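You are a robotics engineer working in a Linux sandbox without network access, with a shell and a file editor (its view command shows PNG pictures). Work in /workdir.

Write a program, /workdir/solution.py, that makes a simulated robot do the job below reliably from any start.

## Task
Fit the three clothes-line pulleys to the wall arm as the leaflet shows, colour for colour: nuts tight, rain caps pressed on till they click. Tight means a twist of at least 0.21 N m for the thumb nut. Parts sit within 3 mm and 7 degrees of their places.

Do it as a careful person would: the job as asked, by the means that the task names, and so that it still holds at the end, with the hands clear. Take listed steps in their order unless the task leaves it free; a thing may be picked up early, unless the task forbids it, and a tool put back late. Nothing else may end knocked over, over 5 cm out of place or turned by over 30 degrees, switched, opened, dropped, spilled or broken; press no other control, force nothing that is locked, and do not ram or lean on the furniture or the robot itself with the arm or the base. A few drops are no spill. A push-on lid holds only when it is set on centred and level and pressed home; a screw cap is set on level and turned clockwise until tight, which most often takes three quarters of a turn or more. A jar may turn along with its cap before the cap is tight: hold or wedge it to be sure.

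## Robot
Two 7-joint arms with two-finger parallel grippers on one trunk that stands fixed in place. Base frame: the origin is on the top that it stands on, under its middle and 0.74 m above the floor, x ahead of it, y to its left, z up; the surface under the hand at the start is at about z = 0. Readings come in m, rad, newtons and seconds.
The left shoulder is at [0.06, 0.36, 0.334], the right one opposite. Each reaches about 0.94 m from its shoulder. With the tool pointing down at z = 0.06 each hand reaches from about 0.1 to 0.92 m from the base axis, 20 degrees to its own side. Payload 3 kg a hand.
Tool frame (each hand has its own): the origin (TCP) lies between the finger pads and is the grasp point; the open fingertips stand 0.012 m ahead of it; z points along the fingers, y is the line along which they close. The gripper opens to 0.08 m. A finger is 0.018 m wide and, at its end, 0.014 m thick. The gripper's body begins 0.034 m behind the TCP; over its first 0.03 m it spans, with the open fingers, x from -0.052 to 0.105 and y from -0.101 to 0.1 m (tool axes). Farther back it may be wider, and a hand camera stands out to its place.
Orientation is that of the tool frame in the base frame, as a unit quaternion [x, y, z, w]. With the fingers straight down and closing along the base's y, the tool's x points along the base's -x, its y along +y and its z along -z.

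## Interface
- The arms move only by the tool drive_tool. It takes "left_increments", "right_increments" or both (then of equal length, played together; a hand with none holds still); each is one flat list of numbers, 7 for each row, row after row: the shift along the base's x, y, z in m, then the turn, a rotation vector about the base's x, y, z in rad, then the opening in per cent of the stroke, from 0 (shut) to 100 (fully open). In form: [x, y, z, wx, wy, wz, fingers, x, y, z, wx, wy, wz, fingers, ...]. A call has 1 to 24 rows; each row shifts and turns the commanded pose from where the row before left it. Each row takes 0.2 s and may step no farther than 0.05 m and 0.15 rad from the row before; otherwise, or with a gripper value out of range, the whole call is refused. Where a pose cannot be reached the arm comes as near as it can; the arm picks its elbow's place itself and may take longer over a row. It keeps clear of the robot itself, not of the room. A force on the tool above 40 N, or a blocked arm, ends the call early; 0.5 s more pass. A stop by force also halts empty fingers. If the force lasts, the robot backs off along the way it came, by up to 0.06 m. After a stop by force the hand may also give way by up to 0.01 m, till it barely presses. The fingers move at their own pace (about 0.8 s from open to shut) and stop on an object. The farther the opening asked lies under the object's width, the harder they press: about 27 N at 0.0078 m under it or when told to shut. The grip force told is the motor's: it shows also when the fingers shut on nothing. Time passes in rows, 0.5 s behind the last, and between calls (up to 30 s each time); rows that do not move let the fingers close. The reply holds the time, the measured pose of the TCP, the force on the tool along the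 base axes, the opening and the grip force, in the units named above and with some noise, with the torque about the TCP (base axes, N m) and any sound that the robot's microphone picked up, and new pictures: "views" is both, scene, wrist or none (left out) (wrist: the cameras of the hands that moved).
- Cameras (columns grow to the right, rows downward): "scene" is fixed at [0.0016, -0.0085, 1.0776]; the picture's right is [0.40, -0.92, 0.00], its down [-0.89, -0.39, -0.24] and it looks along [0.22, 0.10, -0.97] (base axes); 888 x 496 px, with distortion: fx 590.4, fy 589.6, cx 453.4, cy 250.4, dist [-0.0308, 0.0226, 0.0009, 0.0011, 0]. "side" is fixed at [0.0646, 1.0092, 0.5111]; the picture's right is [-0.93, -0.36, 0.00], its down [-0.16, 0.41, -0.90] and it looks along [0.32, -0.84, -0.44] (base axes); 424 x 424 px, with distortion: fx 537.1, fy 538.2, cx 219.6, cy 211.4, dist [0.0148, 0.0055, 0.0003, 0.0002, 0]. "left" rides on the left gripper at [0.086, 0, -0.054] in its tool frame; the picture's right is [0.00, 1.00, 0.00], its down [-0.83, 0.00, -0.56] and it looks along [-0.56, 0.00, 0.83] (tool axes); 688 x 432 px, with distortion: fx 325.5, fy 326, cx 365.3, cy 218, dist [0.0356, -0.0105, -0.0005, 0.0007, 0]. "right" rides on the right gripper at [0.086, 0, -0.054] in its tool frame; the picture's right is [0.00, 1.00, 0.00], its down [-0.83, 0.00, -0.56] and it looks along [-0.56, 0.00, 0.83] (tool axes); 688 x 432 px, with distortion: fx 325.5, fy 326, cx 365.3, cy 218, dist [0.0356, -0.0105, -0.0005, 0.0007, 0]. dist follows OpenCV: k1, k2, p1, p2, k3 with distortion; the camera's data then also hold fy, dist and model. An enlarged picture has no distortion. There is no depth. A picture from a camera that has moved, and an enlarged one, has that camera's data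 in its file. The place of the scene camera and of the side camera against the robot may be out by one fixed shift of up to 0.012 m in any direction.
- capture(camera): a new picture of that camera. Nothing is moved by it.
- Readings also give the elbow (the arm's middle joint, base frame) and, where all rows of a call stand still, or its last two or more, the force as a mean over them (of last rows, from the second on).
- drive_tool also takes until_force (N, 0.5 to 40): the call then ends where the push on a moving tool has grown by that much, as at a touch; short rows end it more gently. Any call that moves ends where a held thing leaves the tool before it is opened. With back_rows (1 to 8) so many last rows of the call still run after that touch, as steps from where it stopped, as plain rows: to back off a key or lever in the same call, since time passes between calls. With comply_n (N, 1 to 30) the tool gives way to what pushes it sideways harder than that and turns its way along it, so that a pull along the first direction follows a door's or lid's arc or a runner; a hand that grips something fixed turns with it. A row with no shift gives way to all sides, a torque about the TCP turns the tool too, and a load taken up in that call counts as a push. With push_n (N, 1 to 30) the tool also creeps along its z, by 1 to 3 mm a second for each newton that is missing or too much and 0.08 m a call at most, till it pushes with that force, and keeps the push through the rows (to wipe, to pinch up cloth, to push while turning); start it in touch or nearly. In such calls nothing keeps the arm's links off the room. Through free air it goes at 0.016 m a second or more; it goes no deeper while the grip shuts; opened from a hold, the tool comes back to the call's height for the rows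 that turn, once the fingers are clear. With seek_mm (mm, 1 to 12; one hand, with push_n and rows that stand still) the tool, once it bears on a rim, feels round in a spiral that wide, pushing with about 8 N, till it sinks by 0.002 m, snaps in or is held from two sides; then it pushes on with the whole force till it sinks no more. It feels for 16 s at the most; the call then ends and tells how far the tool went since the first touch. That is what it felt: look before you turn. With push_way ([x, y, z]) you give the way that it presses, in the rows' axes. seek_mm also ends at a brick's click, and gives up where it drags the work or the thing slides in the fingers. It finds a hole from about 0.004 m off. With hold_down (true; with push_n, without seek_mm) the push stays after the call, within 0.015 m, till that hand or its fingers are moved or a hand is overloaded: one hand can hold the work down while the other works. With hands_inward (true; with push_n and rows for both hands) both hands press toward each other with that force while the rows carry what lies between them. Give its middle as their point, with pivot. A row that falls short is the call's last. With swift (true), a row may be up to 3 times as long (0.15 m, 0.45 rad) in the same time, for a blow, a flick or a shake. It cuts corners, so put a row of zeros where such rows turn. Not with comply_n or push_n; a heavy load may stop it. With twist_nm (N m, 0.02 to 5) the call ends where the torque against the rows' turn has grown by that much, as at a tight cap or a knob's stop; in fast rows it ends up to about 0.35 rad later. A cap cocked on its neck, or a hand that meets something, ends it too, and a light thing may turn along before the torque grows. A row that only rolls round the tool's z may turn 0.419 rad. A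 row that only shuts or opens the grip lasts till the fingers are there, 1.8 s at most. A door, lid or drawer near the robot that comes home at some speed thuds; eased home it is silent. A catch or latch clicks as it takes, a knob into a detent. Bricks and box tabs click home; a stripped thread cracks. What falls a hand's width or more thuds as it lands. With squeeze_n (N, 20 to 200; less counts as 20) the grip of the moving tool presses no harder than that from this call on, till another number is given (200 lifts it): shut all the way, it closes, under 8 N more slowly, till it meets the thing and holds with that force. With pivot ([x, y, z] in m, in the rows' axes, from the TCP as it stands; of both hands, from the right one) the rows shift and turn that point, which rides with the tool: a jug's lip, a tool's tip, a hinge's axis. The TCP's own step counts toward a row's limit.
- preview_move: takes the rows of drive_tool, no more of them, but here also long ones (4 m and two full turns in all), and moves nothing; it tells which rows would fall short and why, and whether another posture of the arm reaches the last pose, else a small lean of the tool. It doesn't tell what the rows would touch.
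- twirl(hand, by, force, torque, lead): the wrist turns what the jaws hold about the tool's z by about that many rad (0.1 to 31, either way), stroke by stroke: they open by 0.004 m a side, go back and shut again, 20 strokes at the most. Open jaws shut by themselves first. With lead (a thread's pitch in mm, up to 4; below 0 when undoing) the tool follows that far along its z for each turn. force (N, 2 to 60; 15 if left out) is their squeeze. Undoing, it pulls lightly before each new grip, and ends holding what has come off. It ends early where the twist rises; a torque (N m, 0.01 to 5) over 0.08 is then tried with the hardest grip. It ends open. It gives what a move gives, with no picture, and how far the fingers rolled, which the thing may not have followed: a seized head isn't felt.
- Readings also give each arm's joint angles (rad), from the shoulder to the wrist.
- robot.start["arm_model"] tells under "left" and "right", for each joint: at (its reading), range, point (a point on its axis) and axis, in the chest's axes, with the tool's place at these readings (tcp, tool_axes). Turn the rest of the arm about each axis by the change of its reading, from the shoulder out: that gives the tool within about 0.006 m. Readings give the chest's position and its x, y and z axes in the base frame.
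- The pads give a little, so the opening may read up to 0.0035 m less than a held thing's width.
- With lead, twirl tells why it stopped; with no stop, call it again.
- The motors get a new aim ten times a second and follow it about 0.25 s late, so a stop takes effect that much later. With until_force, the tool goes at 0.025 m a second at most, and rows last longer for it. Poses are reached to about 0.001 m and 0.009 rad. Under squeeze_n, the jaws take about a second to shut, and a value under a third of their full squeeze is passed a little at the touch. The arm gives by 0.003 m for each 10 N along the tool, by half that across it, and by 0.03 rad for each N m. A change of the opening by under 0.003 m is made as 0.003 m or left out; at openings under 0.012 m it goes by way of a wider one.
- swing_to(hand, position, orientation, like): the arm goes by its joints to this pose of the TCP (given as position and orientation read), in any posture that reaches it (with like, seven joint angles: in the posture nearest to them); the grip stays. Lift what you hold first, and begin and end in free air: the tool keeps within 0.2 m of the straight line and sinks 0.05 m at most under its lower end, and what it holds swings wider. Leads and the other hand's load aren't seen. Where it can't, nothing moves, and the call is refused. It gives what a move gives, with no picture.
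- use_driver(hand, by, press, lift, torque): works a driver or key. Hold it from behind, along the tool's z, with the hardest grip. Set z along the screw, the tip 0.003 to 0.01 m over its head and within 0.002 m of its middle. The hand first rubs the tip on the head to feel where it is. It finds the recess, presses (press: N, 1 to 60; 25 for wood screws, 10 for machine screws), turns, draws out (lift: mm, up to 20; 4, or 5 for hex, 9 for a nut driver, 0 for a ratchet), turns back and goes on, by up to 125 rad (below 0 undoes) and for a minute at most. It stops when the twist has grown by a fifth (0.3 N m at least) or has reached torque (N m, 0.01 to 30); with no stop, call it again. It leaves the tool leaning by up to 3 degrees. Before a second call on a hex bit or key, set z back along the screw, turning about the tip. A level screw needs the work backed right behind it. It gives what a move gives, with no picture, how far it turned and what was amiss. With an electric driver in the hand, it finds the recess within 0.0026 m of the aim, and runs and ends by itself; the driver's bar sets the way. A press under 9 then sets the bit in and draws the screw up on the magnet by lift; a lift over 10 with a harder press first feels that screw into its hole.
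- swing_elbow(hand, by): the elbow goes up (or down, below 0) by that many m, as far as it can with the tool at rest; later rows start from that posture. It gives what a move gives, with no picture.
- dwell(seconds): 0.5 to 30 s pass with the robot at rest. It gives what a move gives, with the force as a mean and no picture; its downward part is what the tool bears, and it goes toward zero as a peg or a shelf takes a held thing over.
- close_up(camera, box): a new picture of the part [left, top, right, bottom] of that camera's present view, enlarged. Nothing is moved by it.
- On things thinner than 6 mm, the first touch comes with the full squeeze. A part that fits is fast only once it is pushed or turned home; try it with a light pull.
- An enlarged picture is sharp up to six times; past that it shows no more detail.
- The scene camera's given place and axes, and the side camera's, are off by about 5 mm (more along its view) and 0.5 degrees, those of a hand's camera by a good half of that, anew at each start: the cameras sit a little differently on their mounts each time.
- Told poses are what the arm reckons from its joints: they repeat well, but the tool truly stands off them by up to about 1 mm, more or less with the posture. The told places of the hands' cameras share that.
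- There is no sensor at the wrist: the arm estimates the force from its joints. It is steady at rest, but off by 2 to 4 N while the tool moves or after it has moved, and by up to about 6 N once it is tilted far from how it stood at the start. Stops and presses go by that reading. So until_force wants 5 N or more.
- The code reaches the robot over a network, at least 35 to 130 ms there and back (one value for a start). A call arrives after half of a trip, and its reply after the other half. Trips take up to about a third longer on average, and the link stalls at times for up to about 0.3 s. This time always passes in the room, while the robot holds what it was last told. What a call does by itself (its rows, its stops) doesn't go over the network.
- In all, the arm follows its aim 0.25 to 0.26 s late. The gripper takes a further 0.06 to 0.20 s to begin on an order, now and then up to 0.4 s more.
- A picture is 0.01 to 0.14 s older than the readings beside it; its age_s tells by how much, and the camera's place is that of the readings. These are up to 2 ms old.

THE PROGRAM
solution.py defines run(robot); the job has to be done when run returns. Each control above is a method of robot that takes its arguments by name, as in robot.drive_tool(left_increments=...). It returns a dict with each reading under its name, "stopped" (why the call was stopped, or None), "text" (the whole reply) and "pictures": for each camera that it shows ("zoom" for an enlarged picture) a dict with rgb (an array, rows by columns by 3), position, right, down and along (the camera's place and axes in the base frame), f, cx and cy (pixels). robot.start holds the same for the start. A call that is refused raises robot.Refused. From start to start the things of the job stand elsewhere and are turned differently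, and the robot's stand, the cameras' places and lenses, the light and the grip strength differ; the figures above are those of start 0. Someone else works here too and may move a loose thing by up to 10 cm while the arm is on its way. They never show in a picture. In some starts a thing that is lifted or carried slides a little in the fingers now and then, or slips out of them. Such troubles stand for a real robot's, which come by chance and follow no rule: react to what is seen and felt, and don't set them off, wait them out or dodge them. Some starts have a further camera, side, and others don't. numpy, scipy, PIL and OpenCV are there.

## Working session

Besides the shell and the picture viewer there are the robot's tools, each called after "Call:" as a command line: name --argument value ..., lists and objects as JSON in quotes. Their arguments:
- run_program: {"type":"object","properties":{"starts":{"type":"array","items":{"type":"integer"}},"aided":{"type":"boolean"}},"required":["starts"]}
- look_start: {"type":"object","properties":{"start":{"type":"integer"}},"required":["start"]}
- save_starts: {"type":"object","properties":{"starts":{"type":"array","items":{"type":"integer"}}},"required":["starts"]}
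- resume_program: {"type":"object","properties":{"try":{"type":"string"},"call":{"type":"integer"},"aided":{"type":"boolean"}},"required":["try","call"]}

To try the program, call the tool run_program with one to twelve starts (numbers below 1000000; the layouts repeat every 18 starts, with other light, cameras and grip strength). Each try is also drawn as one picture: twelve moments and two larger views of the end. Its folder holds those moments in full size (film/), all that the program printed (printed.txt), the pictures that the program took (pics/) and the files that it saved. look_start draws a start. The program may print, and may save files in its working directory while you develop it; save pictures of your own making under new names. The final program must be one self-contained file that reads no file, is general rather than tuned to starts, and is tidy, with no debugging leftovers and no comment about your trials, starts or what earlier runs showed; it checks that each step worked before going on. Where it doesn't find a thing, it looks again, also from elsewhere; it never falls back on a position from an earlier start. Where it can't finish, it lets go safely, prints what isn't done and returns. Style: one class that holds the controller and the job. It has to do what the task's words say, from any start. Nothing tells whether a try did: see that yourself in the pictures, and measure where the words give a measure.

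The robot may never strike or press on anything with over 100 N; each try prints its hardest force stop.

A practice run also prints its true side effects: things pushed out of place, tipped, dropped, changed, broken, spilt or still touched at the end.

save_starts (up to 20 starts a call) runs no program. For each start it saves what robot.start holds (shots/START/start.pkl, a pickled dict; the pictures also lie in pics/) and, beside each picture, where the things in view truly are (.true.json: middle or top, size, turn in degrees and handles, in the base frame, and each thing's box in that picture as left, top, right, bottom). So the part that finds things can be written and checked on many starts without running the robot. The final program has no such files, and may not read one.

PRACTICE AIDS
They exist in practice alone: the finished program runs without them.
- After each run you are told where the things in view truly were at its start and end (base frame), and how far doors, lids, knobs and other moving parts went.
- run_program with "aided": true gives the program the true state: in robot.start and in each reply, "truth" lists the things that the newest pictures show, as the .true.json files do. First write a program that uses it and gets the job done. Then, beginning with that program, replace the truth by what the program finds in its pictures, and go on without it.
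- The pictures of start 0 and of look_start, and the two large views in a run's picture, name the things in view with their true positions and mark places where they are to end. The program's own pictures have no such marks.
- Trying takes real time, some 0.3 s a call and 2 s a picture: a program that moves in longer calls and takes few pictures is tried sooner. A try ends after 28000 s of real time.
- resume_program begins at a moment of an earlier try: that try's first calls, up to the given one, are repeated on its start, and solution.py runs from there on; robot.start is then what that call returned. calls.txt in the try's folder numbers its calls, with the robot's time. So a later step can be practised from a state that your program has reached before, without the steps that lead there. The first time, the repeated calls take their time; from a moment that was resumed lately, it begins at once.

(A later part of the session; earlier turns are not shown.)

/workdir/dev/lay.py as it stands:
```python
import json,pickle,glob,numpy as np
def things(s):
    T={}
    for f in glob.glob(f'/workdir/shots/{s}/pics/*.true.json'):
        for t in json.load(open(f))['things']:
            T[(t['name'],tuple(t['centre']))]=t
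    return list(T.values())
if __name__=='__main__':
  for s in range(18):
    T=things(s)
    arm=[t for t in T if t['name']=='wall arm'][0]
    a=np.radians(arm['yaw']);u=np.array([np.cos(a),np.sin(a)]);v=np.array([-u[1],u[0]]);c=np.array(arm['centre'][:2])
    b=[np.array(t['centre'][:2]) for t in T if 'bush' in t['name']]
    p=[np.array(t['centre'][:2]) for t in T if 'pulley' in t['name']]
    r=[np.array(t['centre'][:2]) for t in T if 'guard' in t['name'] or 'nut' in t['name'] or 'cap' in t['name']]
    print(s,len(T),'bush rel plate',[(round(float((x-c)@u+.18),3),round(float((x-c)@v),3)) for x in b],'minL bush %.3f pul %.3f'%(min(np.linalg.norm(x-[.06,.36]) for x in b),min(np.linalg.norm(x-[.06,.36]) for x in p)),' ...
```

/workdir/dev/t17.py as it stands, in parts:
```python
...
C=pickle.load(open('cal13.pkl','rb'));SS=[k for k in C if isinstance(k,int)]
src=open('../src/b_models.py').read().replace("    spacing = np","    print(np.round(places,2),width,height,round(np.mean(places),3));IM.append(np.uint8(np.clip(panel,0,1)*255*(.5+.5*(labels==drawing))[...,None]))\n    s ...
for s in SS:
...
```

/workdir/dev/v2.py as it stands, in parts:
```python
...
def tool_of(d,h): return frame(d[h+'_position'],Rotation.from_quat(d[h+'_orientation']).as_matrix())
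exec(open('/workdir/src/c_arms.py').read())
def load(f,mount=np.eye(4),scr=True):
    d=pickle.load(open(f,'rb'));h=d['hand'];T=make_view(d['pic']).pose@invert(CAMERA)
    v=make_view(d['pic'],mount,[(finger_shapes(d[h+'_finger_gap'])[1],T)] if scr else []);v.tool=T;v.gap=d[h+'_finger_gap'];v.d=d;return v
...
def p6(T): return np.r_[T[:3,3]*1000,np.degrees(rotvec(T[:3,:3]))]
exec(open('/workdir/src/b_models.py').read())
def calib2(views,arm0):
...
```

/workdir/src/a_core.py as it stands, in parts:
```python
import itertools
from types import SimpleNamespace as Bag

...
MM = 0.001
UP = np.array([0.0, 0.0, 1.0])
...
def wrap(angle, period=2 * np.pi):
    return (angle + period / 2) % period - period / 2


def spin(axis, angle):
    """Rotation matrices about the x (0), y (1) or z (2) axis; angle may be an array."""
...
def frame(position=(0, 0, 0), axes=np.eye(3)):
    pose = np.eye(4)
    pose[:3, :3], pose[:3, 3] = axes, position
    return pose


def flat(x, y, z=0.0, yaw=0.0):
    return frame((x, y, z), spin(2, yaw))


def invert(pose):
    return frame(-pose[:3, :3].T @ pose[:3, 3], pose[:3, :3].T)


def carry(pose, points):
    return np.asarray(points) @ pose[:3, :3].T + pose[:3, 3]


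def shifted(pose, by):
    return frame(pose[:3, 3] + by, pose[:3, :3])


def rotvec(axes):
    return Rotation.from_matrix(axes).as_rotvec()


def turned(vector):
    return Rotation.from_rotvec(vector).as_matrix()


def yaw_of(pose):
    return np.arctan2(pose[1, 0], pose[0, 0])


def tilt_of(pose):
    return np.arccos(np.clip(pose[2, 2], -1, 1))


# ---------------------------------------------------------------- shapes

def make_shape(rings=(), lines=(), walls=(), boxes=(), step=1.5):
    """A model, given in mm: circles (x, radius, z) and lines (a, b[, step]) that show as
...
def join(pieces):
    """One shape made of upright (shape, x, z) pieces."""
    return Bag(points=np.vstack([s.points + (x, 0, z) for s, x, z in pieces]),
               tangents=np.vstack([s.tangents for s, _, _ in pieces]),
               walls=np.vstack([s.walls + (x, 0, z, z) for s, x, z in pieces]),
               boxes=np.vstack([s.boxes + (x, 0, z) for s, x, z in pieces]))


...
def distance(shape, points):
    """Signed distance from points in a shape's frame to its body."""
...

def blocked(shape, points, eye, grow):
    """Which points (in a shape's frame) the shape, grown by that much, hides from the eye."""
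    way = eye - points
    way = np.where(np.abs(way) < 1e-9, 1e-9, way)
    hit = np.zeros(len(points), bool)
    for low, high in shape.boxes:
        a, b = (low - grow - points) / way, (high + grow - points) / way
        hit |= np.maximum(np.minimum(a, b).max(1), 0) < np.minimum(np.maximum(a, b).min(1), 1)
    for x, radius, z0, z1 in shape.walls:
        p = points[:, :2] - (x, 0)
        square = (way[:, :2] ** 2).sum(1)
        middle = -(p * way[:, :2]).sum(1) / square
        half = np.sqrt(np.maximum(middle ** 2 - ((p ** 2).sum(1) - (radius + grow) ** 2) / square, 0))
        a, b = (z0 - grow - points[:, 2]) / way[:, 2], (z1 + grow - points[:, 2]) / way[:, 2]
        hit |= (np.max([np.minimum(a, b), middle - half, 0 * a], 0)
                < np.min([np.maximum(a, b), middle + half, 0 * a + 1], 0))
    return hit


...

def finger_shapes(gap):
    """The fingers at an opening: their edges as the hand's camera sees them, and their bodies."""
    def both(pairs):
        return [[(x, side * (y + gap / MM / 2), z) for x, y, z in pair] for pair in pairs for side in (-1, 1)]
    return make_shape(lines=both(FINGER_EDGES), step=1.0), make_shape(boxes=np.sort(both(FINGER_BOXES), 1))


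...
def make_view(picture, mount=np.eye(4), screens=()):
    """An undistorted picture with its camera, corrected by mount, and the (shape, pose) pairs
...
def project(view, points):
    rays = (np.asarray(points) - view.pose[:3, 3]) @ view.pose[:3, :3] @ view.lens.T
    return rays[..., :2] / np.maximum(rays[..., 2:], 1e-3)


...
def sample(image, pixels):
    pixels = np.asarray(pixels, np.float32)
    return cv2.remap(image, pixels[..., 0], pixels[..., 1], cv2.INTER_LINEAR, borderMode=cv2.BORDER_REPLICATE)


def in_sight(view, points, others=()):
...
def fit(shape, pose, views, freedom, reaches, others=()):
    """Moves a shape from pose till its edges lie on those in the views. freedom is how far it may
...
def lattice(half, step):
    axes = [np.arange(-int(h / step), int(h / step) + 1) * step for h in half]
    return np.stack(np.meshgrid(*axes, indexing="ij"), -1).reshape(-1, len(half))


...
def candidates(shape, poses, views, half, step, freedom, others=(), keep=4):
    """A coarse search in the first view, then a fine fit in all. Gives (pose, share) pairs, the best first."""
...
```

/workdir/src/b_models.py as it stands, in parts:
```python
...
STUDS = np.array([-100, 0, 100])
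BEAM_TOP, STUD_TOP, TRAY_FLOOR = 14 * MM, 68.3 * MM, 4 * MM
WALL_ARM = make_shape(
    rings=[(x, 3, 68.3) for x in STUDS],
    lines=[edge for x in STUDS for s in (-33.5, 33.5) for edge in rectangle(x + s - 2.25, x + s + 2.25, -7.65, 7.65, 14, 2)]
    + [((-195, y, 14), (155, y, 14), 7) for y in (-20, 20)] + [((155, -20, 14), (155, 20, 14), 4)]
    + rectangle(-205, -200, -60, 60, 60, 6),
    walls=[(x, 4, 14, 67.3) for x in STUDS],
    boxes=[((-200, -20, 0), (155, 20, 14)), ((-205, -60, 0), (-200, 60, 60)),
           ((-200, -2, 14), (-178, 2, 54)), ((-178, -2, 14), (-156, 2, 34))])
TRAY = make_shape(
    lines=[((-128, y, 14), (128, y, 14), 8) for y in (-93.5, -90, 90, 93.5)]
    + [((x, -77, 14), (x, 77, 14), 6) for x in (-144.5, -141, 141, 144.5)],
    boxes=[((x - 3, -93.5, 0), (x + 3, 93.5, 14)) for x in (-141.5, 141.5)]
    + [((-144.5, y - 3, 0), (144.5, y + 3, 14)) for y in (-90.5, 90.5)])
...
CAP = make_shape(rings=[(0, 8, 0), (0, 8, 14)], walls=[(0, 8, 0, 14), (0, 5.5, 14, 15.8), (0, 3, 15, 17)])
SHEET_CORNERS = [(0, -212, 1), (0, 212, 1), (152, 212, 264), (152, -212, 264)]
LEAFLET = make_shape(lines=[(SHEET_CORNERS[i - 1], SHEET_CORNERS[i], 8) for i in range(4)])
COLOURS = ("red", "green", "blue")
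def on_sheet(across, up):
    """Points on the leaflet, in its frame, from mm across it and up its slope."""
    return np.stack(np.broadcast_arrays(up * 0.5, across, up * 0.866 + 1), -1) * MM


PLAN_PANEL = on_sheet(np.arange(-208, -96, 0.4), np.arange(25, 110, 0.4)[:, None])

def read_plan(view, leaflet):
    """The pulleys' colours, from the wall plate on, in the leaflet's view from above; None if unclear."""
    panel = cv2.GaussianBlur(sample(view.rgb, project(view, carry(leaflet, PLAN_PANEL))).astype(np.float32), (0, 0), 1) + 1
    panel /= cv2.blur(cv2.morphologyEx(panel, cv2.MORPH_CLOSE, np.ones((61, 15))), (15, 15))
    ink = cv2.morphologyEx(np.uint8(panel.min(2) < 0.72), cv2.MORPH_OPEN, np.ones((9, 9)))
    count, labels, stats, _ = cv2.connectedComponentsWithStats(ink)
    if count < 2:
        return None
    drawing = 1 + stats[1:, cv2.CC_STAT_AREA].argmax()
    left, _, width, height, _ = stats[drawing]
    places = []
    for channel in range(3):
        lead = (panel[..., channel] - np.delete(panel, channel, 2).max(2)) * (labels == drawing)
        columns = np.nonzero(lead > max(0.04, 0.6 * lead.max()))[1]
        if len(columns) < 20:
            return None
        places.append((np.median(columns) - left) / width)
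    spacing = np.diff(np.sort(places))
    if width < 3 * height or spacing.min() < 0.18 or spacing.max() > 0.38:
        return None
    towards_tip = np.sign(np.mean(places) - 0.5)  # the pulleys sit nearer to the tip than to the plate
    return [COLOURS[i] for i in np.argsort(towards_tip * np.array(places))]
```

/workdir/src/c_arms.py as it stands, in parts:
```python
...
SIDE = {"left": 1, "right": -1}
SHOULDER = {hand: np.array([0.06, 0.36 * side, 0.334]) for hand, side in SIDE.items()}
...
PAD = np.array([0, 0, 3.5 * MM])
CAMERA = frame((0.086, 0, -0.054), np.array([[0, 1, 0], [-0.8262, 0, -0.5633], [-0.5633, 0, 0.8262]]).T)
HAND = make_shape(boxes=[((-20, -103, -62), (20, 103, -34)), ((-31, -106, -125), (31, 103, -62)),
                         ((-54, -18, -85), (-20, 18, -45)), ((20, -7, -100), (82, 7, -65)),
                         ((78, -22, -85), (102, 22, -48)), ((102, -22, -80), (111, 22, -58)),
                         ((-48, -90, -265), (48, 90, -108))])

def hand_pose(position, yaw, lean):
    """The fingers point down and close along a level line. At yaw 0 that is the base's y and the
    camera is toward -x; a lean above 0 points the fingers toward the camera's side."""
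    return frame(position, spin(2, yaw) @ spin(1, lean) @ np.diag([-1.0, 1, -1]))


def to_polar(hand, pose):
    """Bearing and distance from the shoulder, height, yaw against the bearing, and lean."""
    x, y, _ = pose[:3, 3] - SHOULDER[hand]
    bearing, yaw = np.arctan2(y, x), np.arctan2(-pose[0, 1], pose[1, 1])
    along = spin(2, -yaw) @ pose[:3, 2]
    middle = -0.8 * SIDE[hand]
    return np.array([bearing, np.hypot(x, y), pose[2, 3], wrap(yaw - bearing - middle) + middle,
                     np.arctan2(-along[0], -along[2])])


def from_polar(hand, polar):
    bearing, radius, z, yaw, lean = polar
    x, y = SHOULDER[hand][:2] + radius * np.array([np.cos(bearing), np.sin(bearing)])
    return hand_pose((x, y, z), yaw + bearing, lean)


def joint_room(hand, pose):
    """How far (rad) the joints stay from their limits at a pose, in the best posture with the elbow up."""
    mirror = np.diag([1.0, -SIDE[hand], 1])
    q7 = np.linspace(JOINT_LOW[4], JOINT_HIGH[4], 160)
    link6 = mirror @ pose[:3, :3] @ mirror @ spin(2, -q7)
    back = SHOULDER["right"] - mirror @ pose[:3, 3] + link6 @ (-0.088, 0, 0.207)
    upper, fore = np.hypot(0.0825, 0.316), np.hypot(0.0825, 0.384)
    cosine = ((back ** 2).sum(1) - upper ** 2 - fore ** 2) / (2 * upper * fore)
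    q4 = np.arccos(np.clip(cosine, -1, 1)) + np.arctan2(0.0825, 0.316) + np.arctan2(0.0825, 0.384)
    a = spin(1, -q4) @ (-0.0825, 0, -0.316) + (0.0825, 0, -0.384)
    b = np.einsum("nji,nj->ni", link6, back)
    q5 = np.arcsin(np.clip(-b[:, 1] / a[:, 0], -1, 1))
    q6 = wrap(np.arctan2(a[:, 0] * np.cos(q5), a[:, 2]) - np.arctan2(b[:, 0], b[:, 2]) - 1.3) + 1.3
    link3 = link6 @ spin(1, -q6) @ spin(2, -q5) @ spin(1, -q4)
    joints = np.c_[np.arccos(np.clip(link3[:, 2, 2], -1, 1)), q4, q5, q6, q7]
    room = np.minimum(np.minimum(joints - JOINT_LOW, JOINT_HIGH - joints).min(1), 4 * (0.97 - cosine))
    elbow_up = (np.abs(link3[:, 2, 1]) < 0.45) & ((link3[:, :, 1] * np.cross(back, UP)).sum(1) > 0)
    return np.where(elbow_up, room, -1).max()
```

View /workdir/dev/m.png

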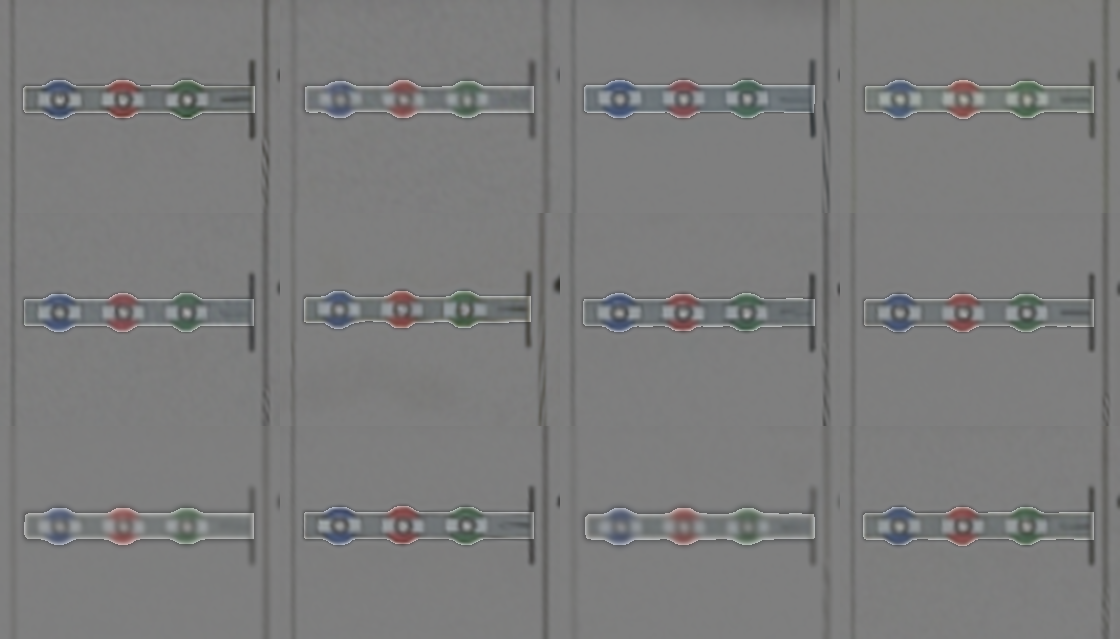

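```bash
cd /workdir/dev; for f in e11.py e12.py; do echo "== $f"; sed -n '/^def run/,$p' $f | cut -c1-260; done; head -c 2500 ../runs/011_start3/printed.txt; echo; grep -i -m3 -E "snap|heard" ../runs/009_start3/printed.txt | cut -c1-600; grep -h STOP ../runs/*/printed.txt | sort | uniq -c | cut -c1-250 | head
```

```text
== e11.py
def run(robot):
    x=X(robot);h='right'
    def tr(tag):
        r=robot.capture(camera=h)
        print('   ',tag,[(t['name'][:5],t['centre'],t['yaw']) for t in r['truth'] if t['name'][:5] in('wall ','thumb')and t['centre'][1]>0])
    def roll(a,n,g,rest=3,**kw):
        r=robot.drive_tool(**{h+'_increments':[0,0,-abs(a)*.0002*(a>0),0,0,-a,g]*n+[0,0,0,0,0,0,g]*rest},**kw);x.st.update(r)
        m=R.from_quat(r[h+'_orientation']).as_matrix()
        print('yaw %.3f'%np.arctan2(m[1,1],m[0,1]),r[h+'_position'][2],r[h+'_contact_force'],r[h+'_wrist_torque'][2],r[h+'_finger_gap'],(r['stopped'] or '')[:60],[l for l in r['text'].split('\n') if l.startswith('heard')])
        return r
    print(robot.start[h+'_joint angles'])
    tr('start')
    for k in range(4):
        q7=x.st[h+'_joint angles'][6]
        roll(-.4,int((q7+3.3)/.4),55)
        print('shut');roll(0,1,0,squeeze_n=60)
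        for i in range(24):
            r=roll(.2,1,0);t=r[h+'_wrist_torque'][2]
            if abs(t-.1)>.2: break
        else:
            tr('stroke');roll(0,1,55);continue
        for i in range(20):
            tr('t');r=roll(.05,1,0);t=r[h+'_wrist_torque'][2]
            if abs(t-.1)>.9: break
        tr('t');roll(0,1,55);tr('open');break
== e12.py
def run(robot):
    x=X(robot);h='left'
    x.go(h,[.45,.25,.33],tool(0,0))
    cam=np.array(robot.start['pictures']['side']['position']);p=np.array([.42,.3,.16]);d=(cam-p)/np.linalg.norm(cam-p)
    z=np.array([0,0,-1.]);z-=d*(z@d);z/=np.linalg.norm(z)
    def side(tag):
        pic=robot.start['pictures']['side'];c=np.array([pic['right'],pic['down'],pic['along']])@(p+[0,0,.1]-cam);u=c[:2]/c[2]*pic['f']+[pic['cx'],pic['cy']]
        r=robot.close_up(camera='side',box=[int(v) for v in np.clip([u[0]-110,u[1]-110,u[0]+110,u[1]+110],0,423)])
        pickle.dump(dict(pic=r['pictures']['zoom'],st={k:v for k,v in x.st.items() if k!='pictures'}),open(tag+'.pkl','wb'))
    x.go(h,p,np.c_[np.cross(d,z),d,z],rest=4);side('a')
    x.go(h,p,np.c_[-d,np.cross(z,-d),z],rest=4);side('b')
    x.go(h,[.45,.3,.3],tool(0,0))
    h='right';x.go(h,[.5,-.25,.3],tool(0,0),g=20)
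    for P,yaw,leans in (([.49,-.2],0,(0,35,45,55)),([.62,-.2],0,(-20,-30,-40))):
        for l in leans:
            x.go(h,P+[.1],tool(yaw,l));x.go(h,P+[.06],tool(yaw,l));x.go(h,P+[0],tool(yaw,l),step=.004,rest=0,until_force=6)
            print('LEAN',l,x.st[h+'_position'],'finger',.012*np.cos(np.radians(l))+.007*abs(np.sin(np.radians(l))))
            x.go(h,P+[.1])
[0.581, 0.607, 0.466, 2.093, -0.51, 0.548, -1.311]
    start [('wall ', [0.335, 0.169, 0.034], -90.0), ('thumb', [0.335, 0.144, 0.05], -147.0)]
yaw -0.387 0.0558 [0.1, 0.2, 0.8] 0.01 0.044  []
shut
yaw -0.387 0.0558 [0.1, 0.4, 0.8] 0.02 0.029  []
yaw -0.585 0.0557 [0.4, -0.1, -0.9] 0.11 0.029  []
yaw -0.785 0.0557 [0.5, 1.2, 0.7] 0.05 0.029  []
yaw -0.984 0.0557 [0.0, -1.3, 1.4] 0.15 0.029  []
yaw -1.180 0.0556 [0.4, 0.1, 1.0] 0.11 0.029  []
yaw -1.387 0.0556 [-0.8, 0.7, -0.5] 0.11 0.029  []
yaw -1.583 0.0556 [0.6, -0.2, 0.2] 0.05 0.029  []
yaw -1.783 0.0555 [0.5, -1.0, 1.1] 0.09 0.029  []
yaw -1.988 0.0555 [-0.1, -0.2, 0.6] 0.04 0.029  []
yaw -2.185 0.0554 [1.5, 0.3, 0.2] 0.09 0.029  []
yaw -2.383 0.0554 [0.3, 0.2, -0.4] 0.02 0.029  []
yaw -2.579 0.0554 [0.8, 0.2, 0.0] 0.06 0.029  []
yaw -2.782 0.0553 [0.3, -0.5, 0.3] 0.03 0.029  []
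yaw -2.986 0.0553 [0.4, 0.0, -0.4] 0.13 0.029  []
yaw 3.098 0.0552 [1.6, -0.8, 1.2] 0.1 0.029  []
yaw 2.903 0.0552 [1.1, -0.3, 0.7] 0.02 0.029  []
yaw 2.697 0.0552 [0.2, 0.1, -0.4] 0.02 0.029  []
yaw 2.500 0.0551 [-0.6, 0.3, 1.3] 0.12 0.029  []
yaw 2.303 0.0553 [1.0, -0.4, -2.2] 0.1 0.029  []
yaw 2.099 0.0551 [0.1, -0.5, -0.9] 0.02 0.029  []
yaw 1.902 0.0553 [0.6, 1.2, -1.6] -0.09 0.029  []
yaw 1.699 0.0552 [-0.9, 0.9, -1.2] -0.09 0.029  []
yaw 1.499 0.0552 [-1.2, -1.0, -3.0] 0.01 0.029  []
yaw 1.300 0.055 [0.2, 0.6, -2.2] 0.14 0.029  []
yaw 1.098 0.0551 [0.2, -0.9, -2.8] 0.01 0.0288  []
    stroke [('wall ', [0.335, 0.169, 0.034], -90.0), ('thumb', [0.335, 0.144, 0.05], -63.0)]
yaw 1.098 0.0555 [0.4, -0.2, 1.1] 0.25 0.044  []
yaw -0.785 0.0557 [-0.8, -0.9, -0.2] 0.05 0.044  []
shut
yaw -0.785 0.0557 [-1.6, -0.8, 0.6] 0.07 0.0286  []
yaw -0.984 0.0557 [-0.3, -0.7, 0.9] 0.04 0.0286  []
yaw -1.182 0.0557 [-0.3, 0.3, 0.5] 0.25 0.0286  []
yaw -1.383 0.0556 [-0.3, -0.6, 0.4] 0.08 0.0286  []
yaw -1.587 0.0556 [-0.4, 0.8, 0.1] 0.14 0.0286  []
yaw -1.783 0.0555 [0.2, 2.2, 0.5] 0.04 0.0286  []
yaw -1.984 0.0555 [-0.2, -2.4, 3.8] 0.02 0.0286  []
yaw -2.185 0.0555 [-1.9, -1.7, 2.8] 0.04 0.0286  []
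yaw -2.385 0.0554 [-1.0, 0.4, 0.1] 0.06 0.0286  []
yaw -2.583 0.0554 [1.3, 2.4, 0.4] 0.04 0.0286  []
yaw -2.783 0.0554 [-1.1, -1.8, 3.1] 0.13 0.0286  []
yaw -2.986 0.0553 [-0.2, 0.1, 0.7] 0.08 0.0286  []
yaw 3.099 0.0553 [0.5, 0.1, 0.8] 0.0 0.0286  []
yaw 2.903 0.0553 [0.6, -0.2, 1.3] 0.09 0.0286  []
yaw 2.700 0.0552 [0.0, -0.5, 0.7] 0.12 0.0286  []
yaw 2.495 0.0552 [0.2, 0.0, 0.6] 0.06 0.0286  []
yaw 2.297 0.055 [1.0, -0.9, 1.1] 0.14 0.0286  [
cap [0.3354, 0.145, 0.0686] [-3.6, -6.2, 19.0] 0.0152 None ['heard: snap'] 
```

```bash
cd /workdir; ls runs/013_start18/pics | head -20; ls runs/013_start18 runs/013_start18/film | tr '\n' ' '; df -h /workdir | tail -1; du -sh runs/013_start18/pics; tail -5 runs/013_start18/calls.txt; grep -h -i -E "stop" runs/00[6-9]*/printed.txt | cut -c1-300 | head -8; grep -h PV runs/013*/printed.txt | cut -c1-520 | sed -n '1,2p'
```

```text
000_left.json
000_left.png
000_right.json
000_right.png
000_scene.json
000_scene.png
000_side.json
000_side.png
002_right.json
002_right.png
003_zoom.json
003_zoom.png
007_left.json
007_left.png
008_zoom.json
008_zoom.png
010_left.json
010_left.png
012_zoom.json
012_zoom.png
runs/013_start18: 000_R.pkl 001_Rz.pkl 002_leaf.pkl 003_leafz.pkl 004_L.pkl 005_Lz.pkl 006_calleft.pkl 007_calleft.pkl 008_calleft.pkl 009_calleft.pkl 010_calright.pkl 011_calright.pkl 012_calright.pkl 013_calright.pkl calls.txt film film.png pics printed.txt solution.py  runs/013_start18/film: 00_0s.png 01_6s.png 02_11s.png 03_11s.png 04_19s.png 05_25s.png 06_30s.png 07_36s.png 08_42s.png 09_42s.png 10_47s.png 11_47s.png /dev/vda        252G  2.1G   80G   3% /
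6.4M	runs/013_start18/pics
38 41.8 s drive_tool
39 43.1 s drive_tool
40 44.5 s drive_tool
41 45.7 s drive_tool
42 47.0 s drive_tool
dict_keys(['stopped', 'text', 'taken', 'truth', 'pictures']) taken
dict_keys(['stopped', 'text', '3.09 times; it has an f, cx and cy of its own', 'truth', 'pictures']) 3.09 times; it has an f, cx and cy of its own
go [0.335, 0.145, 0.0355] -> [0.3355, 0.1452, 0.0373] F [0.7, 0.9, 0.8] T [-0.14, 0.17, 0.21] gap 0.0143 24.0 [0.44, 0.24, 0.12, 2.83, -0.39, 0.08, 0.95] stopped in row 16 (left hand): the force on the tool changed by as much as was asked; the commanded pose now lies on the row's line, as far along 
go [0.3362, 0.145, 0.0388] -> [0.3364, 0.1451, 0.0514] F [-0.5, 0.2, -0.1] T [0.09, -0.16, 0.27] gap 0.0561 24.7 [0.29, 0.23, 0.3, 2.66, 0.24, 0.56, 0.37] stopped in row 12 (left hand): the force on the tool changed by as much as was asked; the commanded pose now lies on the row's line, as far along
go [0.335, 0.145, 0.0355] -> [0.3356, 0.1459, 0.0508] F [0.5, 0.2, -0.4] T [-0.12, 0.0, 0.28] gap 0.0697 25.9 [0.62, 0.61, 0.42, 2.08, -0.48, 0.54, 1.39] stopped in row 15 (right hand): the force on the tool changed by as much as was asked; the commanded pose now lies on the row's line, as far along
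go [0.335, 0.145, 0.052] -> [0.3351, 0.1454, 0.0662] F [0.2, 0.5, 0.3] T [-0.05, -0.02, 0.13] gap 0.029 24.6 [0.46, 0.62, 0.59, 2.09, -0.61, 0.6, -0.09] stopped in row 8 (right hand): the force on the tool changed by as much as was asked; the commanded pose now lies on the row's line, as far along a
go [0.3367, 0.145, 0.037] -> [0.3364, 0.1448, 0.0489] F [0.5, 0.0, 1.1] T [0.13, -0.01, 0.31] gap 0.0561 24.6 [0.29, 0.24, 0.3, 2.66, 0.24, 0.56, 0.37] stopped in row 4 (left hand): the force on the tool changed by as much as was asked; the commanded pose now lies on the row's line, as far along as 
go [0.3364, 0.1448, 0.037] -> [0.3365, 0.145, 0.0481] F [1.1, 0.3, -1.1] T [0.04, 0.31, 0.22] gap 0.0561 24.2 [0.3, 0.24, 0.3, 2.66, 0.24, 0.56, 0.37] stopped in row 4 (left hand): the force on the tool changed by as much as was asked; the commanded pose now lies on the row's line, as far along as t
PV 0.3 0 10 [0.07 0.2 ] {'stopped': None, 'text': 'every row is in reach', 'every row is in reach': '', 'pictures': {}}
PV 0.25 0 10 [-0.07  0.1 ] {'stopped': None, 'text': "left hand would fall short: row 8, 9, 10 (row 8: the arm would meet the robot's body; short by 0.023 m and 0.017 rad; another posture of the arm reaches the last pose)", 'left hand would fall short': "row 8, 9, 10 (row 8: the arm would meet the robot's body; short by 0.023 m and 0.017 rad; another posture of the arm reaches the last pose)", 'pictures': {}}
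```

```bash
cd /workdir; python3 - <<'E'
s=open('src/b_models.py').read()
s=s.replace("""    ink = cv2.morphologyEx(np.uint8(panel.min(2) < 0.72), cv2.MORPH_OPEN, np.ones((9, 9)))""","""    ink = cv2.morphologyEx(np.uint8(panel.min(2) < 0.75), cv2.MORPH_CLOSE, np.ones((21, 1)))
    ink = cv2.morphologyEx(ink, cv2.MORPH_OPEN, np.ones((11, 11)))""")
s=s.replace("""((-200, -2, 14), (-178, 2, 54)), ((-178, -2, 14), (-156, 2, 34))])""","""*[((-200, -2, 14), (-200 + 11 * k, 2, 64 - 10 * k)) for k in (1, 2, 3, 4)]])""")
s=s.replace('''SHEET_CORNERS =''','''

def make_kind(name, shape, width, grip, seat, lowered, period, mouth=0):
    """A kind of part: its width between the fingers, how far above its foot it is gripped, where its
    foot is when it is home and how low the fingers take it, the turn (degrees) that leaves it
    looking the same, and how far above its foot its hole begins."""
    return Bag(name=name, shape=shape, skin=skin(shape), width=width * MM, grip=grip * MM, seat=seat * MM,
               lowered=lowered * MM, period=np.radians(period), mouth=mouth * MM)


BUSH = make_kind("axle bush", BUSH, width=15, grip=19.5, seat=14, lowered=14, period=15)
PULLEY = make_kind("pulley", PULLEY, width=58, grip=10, seat=18, lowered=26, period=15)
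GUARD = make_kind("line guard", GUARD, width=70, grip=27, seat=9, lowered=9, period=180, mouth=29)
NUT = make_kind("thumb nut", NUT, width=29, grip=10.5, seat=41, lowered=48, period=30)
CAP = make_kind("rain cap", CAP, width=16, grip=11.5, seat=59.5, lowered=59.5, period=15)
STEPS = [BUSH, PULLEY, GUARD, NUT, CAP]
SHEET_CORNERS =''')
open('src/b_models.py','w').write(s)
s=open('src/a_core.py').read()
s=s.replace('''def blocked(''','''def skin(shape, step=5 * MM):
    """Points all over a shape's surface."""
    def spread(low, high):
        return np.linspace(low, high, int((high - low) / step) + 2)

    points = [np.stack(np.meshgrid(*map(spread, low, high)), -1).reshape(-1, 3) for low, high in shape.boxes]
    for x, radius, z0, z1 in shape.walls:
        for r, z in itertools.product(spread(0, radius), spread(z0, z1)):
            points.append(spin(2, spread(0, 2 * np.pi * r) / max(r, 1e-6)) @ (r, 0, z) + (x, 0, 0))
    points = np.vstack(points)
    return points[distance(shape, points) > -1e-5]


def blocked(''')
s=s.replace("import itertools\n","import functools\nimport itertools\n").replace("def finger_shapes","@functools.lru_cache(None)\ndef finger_shapes")
s=s.replace('''def rotvec(axes)''','''def levelled(pose, z=0.0):
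    return flat(pose[0, 3], pose[1, 3], z, yaw_of(pose))


def rotvec(axes)''')
s=s.replace('''# ---------------------------------------------------------------- shapes''','''def straight(start, goal, step, turn=0.1):
    """Poses on the straight way from start to goal."""
    way, twist = goal[:3, 3] - start[:3, 3], rotvec(goal[:3, :3] @ start[:3, :3].T)
    count = int(max(np.linalg.norm(way) / step, np.linalg.norm(twist) / turn)) + 1
    return [frame(start[:3, 3] + t * way, turned(t * twist) @ start[:3, :3]) for t in np.arange(1, count + 1) / count]


# ---------------------------------------------------------------- shapes''')
open('src/a_core.py','w').write(s)
s=open('src/c_arms.py').read()
s=s.replace('''

def hand_pose(''','''HAND_CORNERS = np.array([corner for box in HAND.boxes for corner in itertools.product(*box.T)])
TRUNK = np.vstack([skin(make_shape(walls=[(0, radius, 0, 400)]), 0.02) + (x, y, 0)
                   for x, y, radius in [(0.06, 0.36, 65), (0.06, -0.36, 65), (0, 0, 70)]])
OPEN = 0.08
CLEAR_HEIGHT = 0.115  # the fingers and what they hold pass over all things of the job


def hand_pose(''',1)
s=s.replace('''def to_polar(''','''def pose_at(point, tool_point, yaw, lean):
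    """The hand's pose that has a point of the tool at a point of the room."""
    return hand_pose(point, yaw, lean) @ frame(-np.asarray(tool_point))


def raised(pose, z=CLEAR_HEIGHT):
    return shifted(pose, UP * max(0, z - pose[2, 3]))


def to_polar(''')
s=s.replace('''def joint_room(''','''def polar_path(hand, start, goal):
    """Poses on a way that swings round the shoulder and never winds the wrist past its limits."""
    a, b = to_polar(hand, start), to_polar(hand, goal)
    d = b - a
    count = int(max(np.linalg.norm([d[0] * max(a[1], b[1]), d[1], d[2]]) / 0.035, np.hypot(d[0] + d[3], d[4]) / 0.12)) + 1
    return [from_polar(hand, a + t * d) for t in np.arange(1, count + 1) / count]


def clearance(pose, gap, cloud):
    """The least distance of the hand and its fingers from the table and from a cloud of points."""
    lowest = carry(pose, HAND_CORNERS)[:, 2].min()
    apart = np.linalg.norm(cloud - pose[:3, 3], axis=1)
    body, fingers = (carry(invert(pose), cloud[near]) for near in ((apart < 0.34) & (cloud[:, 2] > lowest - 0.03), apart < 0.09))
    return min(lowest - TRAY_FLOOR - 2 * MM, distance(HAND, body).min(initial=0.03) - MM,
               distance(finger_shapes(gap)[1], fingers).min(initial=0.03))


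def strain(hand, pose, gap, cloud):
    """How awkward it is to come down to a pose; inf where it can't be done."""
    room = min(joint_room(hand, pose), joint_room(hand, raised(pose)))
    if room < 0.07:
        return np.inf
    free = clearance(pose, gap, cloud)
    if free < 0.5 * MM:
        return np.inf
    return 0.04 / (room - 0.03) + 2.5 * MM / free + 0.06 * to_polar(hand, pose)[3] ** 2


def easiest(hand, poses, gap, cloud):
    return min(((strain(hand, pose, gap, cloud), pose) for pose in poses), key=lambda option: option[0])


def joint_room(''')
open('src/c_arms.py','w').write(s)
E
cat > src/d_job.py <<'E'


# ---------------------------------------------------------------- the job

ROOM_FREEDOM = [0.01, 0.01, 4 * MM, 0.004, 0.004, 0.1]
LEVEL_FREEDOM = [4 * MM, 4 * MM, 2 * MM, 1e-4, 1e-4, 0.1]
LEANS = np.radians([0, 10, 20, 30, 35, 40, 45, 50, -15, -30])
OUTLOOKS = {"left": [(0.32, 0.33), (0.32, 0.12), (0.32, 0.52)], "right": [(0.32, -0.17), (0.32, -0.33), (0.32, 0.0)]}


class Mishap(Exception):
    """Something went wrong that another attempt may put right."""


class Stuck(Exception):
    """The job can't be finished."""


def turns(period):
    return [flat(0, 0, 0, yaw) for yaw in np.arange(0, 2 * np.pi - 0.01, period)]


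class PulleyFitter:
    def __init__(self, robot):
        self.robot = robot
        self.readings, self.tool = {}, {}
        self.note(robot.start)
        self.lens = {hand: make_view(robot.start["pictures"][hand]) for hand in SIDE}
        self.mount = {hand: np.eye(4) for hand in SIDE}
        self.opening = {hand: OPEN for hand in SIDE}
        self.working = None
        self.arm = self.leaflet = self.colours = None
        self.trays, self.loose = [], []
        self.stacks = [[], [], []]  # for each stud, the (kind, height of its foot) of the parts on it

    # ------------------------------------------------------------ moving

    def note(self, reply):
        self.readings.update(reply)
        for hand in SIDE:
            if hand + "_position" in reply:
                self.tool[hand] = frame(reply[hand + "_position"], Rotation.from_quat(reply[hand + "_orientation"]).as_matrix())

    def gap(self, hand):
        return self.readings[hand + "_finger_gap"]

    def rows(self, hand, poses):
        return [[*(b[:3, 3] - a[:3, 3]), *rotvec(b[:3, :3] @ a[:3, :3].T), 100 * self.opening[hand] / OPEN]
                for a, b in zip([self.tool[hand], *poses], poses)]

    def drive(self, hand, poses, rest=1, **options):
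        """Takes the tool through the poses. Gives the reason if it was stopped."""
        rows = self.rows(hand, poses) + self.rows(hand, [self.tool[hand]]) * rest
        self.heard = ""
        for first in range(0, len(rows), 24):
            reply = self.robot.drive_tool(**{hand + "_increments": np.ravel(rows[first:first + 24]).tolist()}, **options)
            self.note(reply)
            self.heard += " ".join(line for line in reply["text"].splitlines() if line.startswith("heard"))
            if reply["stopped"]:
                return reply["stopped"]
        return None

    def move(self, hand, poses):
        stopped = self.drive(hand, poses)
        if stopped:
            raise Mishap(stopped)

    def move_to(self, hand, goal):
        self.move(hand, straight(self.tool[hand], goal, 0.025))

    def feel_down(self, hand, goal, force, step=2 * MM):
        """Goes straight to the goal, but stops at a touch. Tells whether it did."""
        return self.drive(hand, straight(self.tool[hand], goal, step), until_force=force) is not None

    def set_fingers(self, hand, opening, **options):
        self.opening[hand] = min(opening, OPEN)
        self.drive(hand, [], rest=2, **options)

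    def route(self, hand, goal):
        """The lowest way to the goal that is clear of things and within the joints' range."""
        start, cloud, options = self.tool[hand], self.cloud(), []
        for z in CLEAR_HEIGHT + np.array([0, 0.04, 0.08, 0.13, 0.2]):
            a, b = raised(start, z), raised(goal, z)
            across = polar_path(hand, a, b)
            margin = min(min(clearance(pose, OPEN, cloud), 0.2 * joint_room(hand, pose)) for pose in across)
            up, down = (straight(p, q, 0.025) if abs(p[2, 3] - q[2, 3]) > MM else [] for p, q in ((start, a), (b, goal)))
            options.append((margin, up + across + down))
            if margin > 0.012:
                break
        return max(options, key=lambda option: option[0])[1]

    def travel(self, hand, goal):
        if self.working != hand:
            self.park(self.working)
            self.working = hand
        self.move(hand, self.route(hand, goal))

    def park(self, hand):
        if hand:
            self.move(hand, self.route(hand, from_polar(hand, (0.5 * SIDE[hand], 0.39, 0.33, 0, 0.25))))

    def reaches(self, hand, pose):
        """Asks the robot whether it can come down to a pose."""
        poses = self.route(hand, raised(pose)) + [pose]
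        rows = self.rows(hand, poses[::-(len(poses) // 24 + 1)][::-1])
        return "fall short" not in self.robot.preview_move(**{hand + "_increments": np.ravel(rows).tolist()})["text"]

    # ------------------------------------------------------------ what stands on the table

    def assembly(self):
        return join([(WALL_ARM, 0, 0)] + [(kind.shape, x * MM, z) for x, stack in zip(STUDS, self.stacks) for kind, z in stack])

    def on_stud(self, stud, z, arm=None):
        return (self.arm if arm is None else arm) @ flat(STUDS[stud] * MM, 0, z)

    def cloud(self):
        """Points on everything that the hands must keep off."""
        points = [TRUNK] + [carry(part.pose, part.kind.skin) for part in self.loose] + [carry(tray, TRAY_SKIN) for tray in self.trays]
        if self.leaflet is not None:
            points.append(carry(self.leaflet, SHEET_SKIN))
        if self.arm is not None:
            points.append(carry(self.arm, WALL_ARM_SKIN))
            points += [carry(self.on_stud(stud, z), kind.skin) for stud, stack in enumerate(self.stacks) for kind, z in stack]
        return np.vstack(points)

    def floor_at(self, point):
        inside = (np.all(np.abs(carry(invert(tray), point)[:2]) < TRAY_HALF) for tray in self.trays)
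        return TRAY_FLOOR if any(inside) else 0.0

    # ------------------------------------------------------------ looking

    def look(self, hand, points=None):
        """A picture from the hand's camera; with points, an enlarged one that holds them."""
        if points is None:
            picture = self.robot.capture(camera=hand)["pictures"][hand]
        else:
            whole = self.lens[hand]
            whole.pose = self.tool[hand] @ CAMERA @ self.mount[hand]
            pixels, size = project(whole, points), np.array(whole.rgb.shape[1::-1])
            half = size / 2 * np.clip(((np.ptp(pixels, axis=0) + 20) / size).max(), 0.17, 0.99)
            middle = np.clip((pixels.min(0) + pixels.max(0)) / 2, half, size - half)
            box = [int(edge) for edge in (*(middle - half), *(middle + half))]
            picture = self.robot.close_up(camera=hand, box=box)["pictures"]["zoom"]
        view = make_view(picture, self.mount[hand])
        self.tool[hand] = view.pose @ invert(CAMERA @ self.mount[hand])
        view.screens = [(finger_shapes(self.gap(hand))[1], self.tool[hand])]
        return view

    def go_overhead(self, hand, x, y):
        """Holds the camera high over a place, looking down."""
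        poses = [pose_at((x, y, 0.395), CAMERA[:3, 3], 0, lean) for lean in np.radians([34, 42, 50])]
        self.travel(hand, next((pose for pose in poses if joint_room(hand, pose) > 0.1), poses[-1]))

    def spot_arm(self, view):
        poses = [flat(*view.pose[:2, 3]) @ turn for turn in turns(np.radians(2.5))]
        pose, share = locate(self.assembly(), poses, [view], (0.2, 0.27, 0), 4 * MM, ROOM_FREEDOM, keep=6)
        if share > 0.55:
            self.arm = levelled(pose)
        return share > 0.55

    def spot_tray(self, view):
        poses = [flat(*view.pose[:2, 3]) @ turn for turn in turns(np.radians(3))[:60]]
        pose, share = locate(TRAY, poses, [view], (0.15, 0.24, 0), 4 * MM, ROOM_FREEDOM, keep=6)
        if share < 0.45:
            return None
        self.trays = [tray for tray in self.trays if np.linalg.norm(tray[:2, 3] - pose[:2, 3]) > 0.18] + [levelled(pose)]
        return self.trays[-1]

    def find_arm(self, hand):
        places = [] if self.arm is None else [self.arm[:2, 3]]
        for x, y in places + OUTLOOKS[hand]:
            self.go_overhead(hand, x, y)
            if self.spot_arm(self.look(hand)):
                return
        raise Stuck("the wall arm is not to be seen")

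    def read_leaflet(self, hand):
        for aside in (0, 0.06, -0.06, 0.15, -0.15):
            y = (self.arm if self.leaflet is None else self.leaflet)[1, 3] + aside
            self.travel(hand, hand_pose((0.45, y, 0.32), 0, np.radians(-5)))
            poses = [flat(0.52, y, 0, yaw) for yaw in np.radians(np.arange(-24, 25, 1.5))]
            pose, share = locate(LEAFLET, poses, [self.look(hand)], (0.14, 0.25, 0), 4 * MM, ROOM_FREEDOM, keep=6)
            if share > 0.6:
                self.leaflet = levelled(pose)
                self.colours = read_plan(self.look(hand, carry(pose, PLAN_PANEL[::20, ::20].reshape(-1, 3))), pose)
                if self.colours:
                    return
        raise Stuck("the leaflet can't be read")

    def calibrate(self, hand):
        """Finds how the camera really sits on the hand, from the fingers and the level wall arm."""
        edges, body = finger_shapes(OPEN)
        for stud in (1, 2, 0):
            above = self.on_stud(stud, 0.12)
            poses = [hand_pose(above[:3, 3], yaw_of(above) + turn, lean) for turn in (np.pi / 2, -np.pi / 2) for lean in (0.17, 0.45)]
            self.travel(hand, easiest(hand, poses, OPEN, self.cloud())[1])
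            fingers = [carry(self.tool[hand], edges.points[edges.points[:, 1] * side > 0]) for side in SIDE.values()]
            beam = carry(self.on_stud(stud, 0), [(x, 0, z) for x in (-0.075, 0.075) for z in (BEAM_TOP, STUD_TOP)])
            views = [self.look(hand, points) for points in (None, *fingers, beam)]
            tool, screens = self.tool[hand], views[0].screens
            for view in views:
                view.screens = []

            def remount(correction):
                for view in views:
                    view.pose = correction @ view.pose

            seen, finger_share = locate(edges, [tool], views, [0.012] * 3, 0.8 * MM, [4 * MM] * 3 + [0.008] * 3)
            remount(tool @ invert(seen))
            arms = [self.arm @ flat(0, 0, 0, yaw) for yaw in (0, -0.015, 0.015)]
            arm, arm_share = locate(self.assembly(), arms, views, (0.012, 0.012, 3 * MM), 1.5 * MM, [3 * MM] * 3 + [0.01] * 3, screens)
            if min(finger_share, arm_share) < 0.45:
                self.find_arm(hand)
                continue
            level = turned(np.cross(arm[:3, 2], UP))
            remount(frame(tool[:3, 3] - level @ tool[:3, 3], level))
            seen, _ = fit(edges, tool, views, [MM] * 3 + [1e-5, 1e-5, 0.005], (0.6 * MM, 0.4 * MM, 0.3 * MM))
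            remount(tool @ invert(seen))
            self.mount[hand] = invert(tool @ CAMERA) @ views[0].pose
            for view in views:
                view.screens = screens
            return self.measure_arm(views[::3])
        raise Stuck("the %s camera can't make out the wall arm" % hand)

    def measure_arm(self, views, others=()):
        """Where the wall arm is seen in close views."""
        arms = [self.arm @ flat(0, 0, -MM, yaw) for yaw in (0, -0.02, 0.02, -0.045, 0.045)]
        arm, share = locate(self.assembly(), arms, views, (8 * MM, 8 * MM, 0), 1.2 * MM, LEVEL_FREEDOM, others)
        if share < 0.35:
            raise Mishap("the wall arm is not where it was")
        self.arm = levelled(arm)
        return arm

    def spot_parts(self, view, middle, half):
        """Replaces what is known of the loose parts in an area by what the view shows."""
        def inside(pose, margin):
            return np.all(np.abs(pose[:2, 3] - middle) < np.array(half) - margin)

        self.loose = [part for part in self.loose if not (inside(part.pose, 0.035) and in_sight(view, part.pose[None, :3, 3])[0])]
        for kind in (PULLEY, GUARD, NUT, BUSH, CAP):
            yaws = np.radians(np.arange(0, 180, 5) if kind is GUARD else [0, 10, 20] if kind is NUT else [0])
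            poses = [flat(*middle, 2 * MM, yaw) for yaw in yaws]
            for pose, share in candidates(kind.shape, poses, [view], (*half, 0), 1.5 * MM, LEVEL_FREEDOM, keep=10):
                if share > 0.48 and inside(pose, 0.015) and abs(pose[2, 3] - 2 * MM) < 9 * MM:
                    self.add_part(Bag(kind=kind, pose=levelled(pose, self.floor_at(pose[:3, 3])), colour=colour_of(view, kind, pose)))

    def add_part(self, new):
        """Notes a loose part, unless its place is taken."""
        taken = [(part.kind.shape, part.pose) for part in self.loose] + [(self.assembly(), self.arm)]
        points = carry(new.pose, new.kind.skin)
        if all(distance(shape, carry(invert(pose), points)).min() > -MM for shape, pose in taken):
            self.loose.append(new)

    def scan(self, hand, x, y):
        """Looks for the loose parts round a place."""
        self.go_overhead(hand, x, y)
        for middle in np.array([(x - 0.075, y), (x + 0.075, y)]):
            half = (0.115, 0.17)
            corners = [(*(middle + np.multiply(half, signs)), 0.0) for signs in itertools.product((-0.9, 0.9), repeat=2)]
            self.spot_parts(self.look(hand, corners), middle, half)

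    def survey(self):
        for hand in SIDE:
            self.move_to(hand, raised(self.tool[hand], 0.34))
        self.park("right")
        self.find_arm("left")
        self.read_leaflet("left")
        for hand in SIDE:
            self.calibrate(hand)
            for x, y in OUTLOOKS[hand]:
                self.go_overhead(hand, x, y)
                tray = self.spot_tray(self.look(hand))
                if tray is not None:
                    self.scan(hand, *tray[:2, 3])
                    break

    # ------------------------------------------------------------ taking a part

    def hands_for(self, pose):
        return sorted(SIDE, key=lambda hand: np.linalg.norm(pose[:2, 3] - SHOULDER[hand][:2]))

    def plan_put(self, hand, kind, stud, held, cloud):
        poses = [self.on_stud(stud, kind.lowered) @ turn @ invert(held) for turn in turns(kind.period)]
        return easiest(hand, poses, min(OPEN, kind.width + 0.008), cloud)

    def plans(self, part, stud):
        """Ways to take a part to a stud, as (cost, hand, the part's pose in the hand, the grasp)."""
        kind, cloud, plans = part.kind, self.cloud(), []
        for rank, hand in enumerate(self.hands_for(part.pose)):
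            for lean in LEANS:
                cost = 3 * rank + 1.2 * abs(lean)
                if sum(plan[0] < cost + 0.3 for plan in plans) >= 3:
                    continue
                grip = max(kind.grip, 8.5 * MM * np.cos(lean) + 9 * MM * abs(np.sin(lean)) + 1.5 * MM)
                held = invert(pose_at(grip * UP, PAD, np.pi / 2, lean))
                poses = [part.pose @ turn @ invert(held) for turn in turns(kind.period)]
                pick_cost, grasp = easiest(hand, poses, min(OPEN, kind.width + 0.012), cloud)
                if pick_cost < np.inf:
                    cost += pick_cost + self.plan_put(hand, kind, stud, held, cloud)[0]
                    plans += [(cost, hand, held, grasp)] if cost < np.inf else []
        return plans

    def choose(self, kind, studs):
        """The easiest way to bring one more part of this kind to one of the studs."""
        options = []
        for part in self.loose:
            fitting = [stud for stud in studs if part.colour in (None, self.colours[stud])]
            if part.kind is kind and fitting:
                options += [(*plan, part, fitting[0]) for plan in self.plans(part, fitting[0])]
        for _, hand, held, grasp, part, stud in sorted(options, key=lambda option: option[0]):
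            if self.working != hand:
                self.park(self.working)
                self.working = hand
            if self.reaches(hand, grasp):
                return Bag(hand=hand, held=held, grasp=grasp, part=part, stud=stud)
        return None

    def pick(self, plan):
        hand, part, kind = plan.hand, plan.part, plan.part.kind
        self.opening[hand] = OPEN
        self.travel(hand, raised(plan.grasp))
        expected = plan.grasp @ plan.held
        view = self.look(hand, np.vstack([carry(expected, kind.skin) + shift for shift in lattice((0.012, 0.012, 0), 0.012)]))
        poses = [expected @ flat(0, 0, -MM, yaw) for yaw in ((0, -0.1, 0.1, -0.2, 0.2) if kind in (GUARD, NUT) else (0,))]
        pose, share = locate(kind.shape, poses, [view], (0.012, 0.012, 0), MM, LEVEL_FREEDOM)
        self.loose = [other for other in self.loose if other is not part]
        if share < 0.4 or colour_of(view, kind, pose) != part.colour:
            raise Mishap("the %s is not where it was" % kind.name)
        grasp = levelled(pose, expected[2, 3]) @ invert(plan.held)
        self.opening[hand] = min(OPEN, kind.width + 0.012)
        self.move_to(hand, raised(grasp, grasp[2, 3] + 0.045))
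        if self.feel_down(hand, grasp, 8, step=4 * MM):
            if self.tool[hand][2, 3] > grasp[2, 3] + 3 * MM:
                raise Mishap("the fingers met something on their way to the %s" % kind.name)
            self.move_to(hand, shifted(self.tool[hand], MM * UP))
        self.set_fingers(hand, 0, squeeze_n=30)
        self.check_hold(hand, kind)

    def check_hold(self, hand, kind):
        if not -3.5 * MM < self.gap(hand) - kind.width < 2 * MM:
            raise Mishap("the %s is not between the fingers" % kind.name)

    # ------------------------------------------------------------ putting it on

    def measure_held(self, view, hand, kind, held):
        """The part's pose in the hand: it may have slid or swung between the pads."""
        swings = [frame(PAD) @ frame(axes=spin(1, angle)) @ frame(-PAD) for angle in np.radians(np.arange(-36, 37, 4))]
        rolls = [flat(0, 0, 0, yaw) for yaw in ((0, -0.17, 0.17) if kind is NUT else (0,))]
        freedom = [MM, 3 * MM, 3 * MM, 0.05, 0.01, 0.1 if kind is NUT else 0.02]
        found = []
        for half, tried in ((2 * MM, swings[9:10]), (0.01, swings)):
            poses = [self.tool[hand] @ swing @ held @ roll for swing in tried for roll in rolls]
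            found.append(locate(kind.shape, poses, [view], [half] * 3, MM, freedom))
        pose, share = found[found[1][1] > found[0][1] + 0.08]
        if share < 0.3:
            raise Mishap("the %s can't be made out in the fingers" % kind.name)
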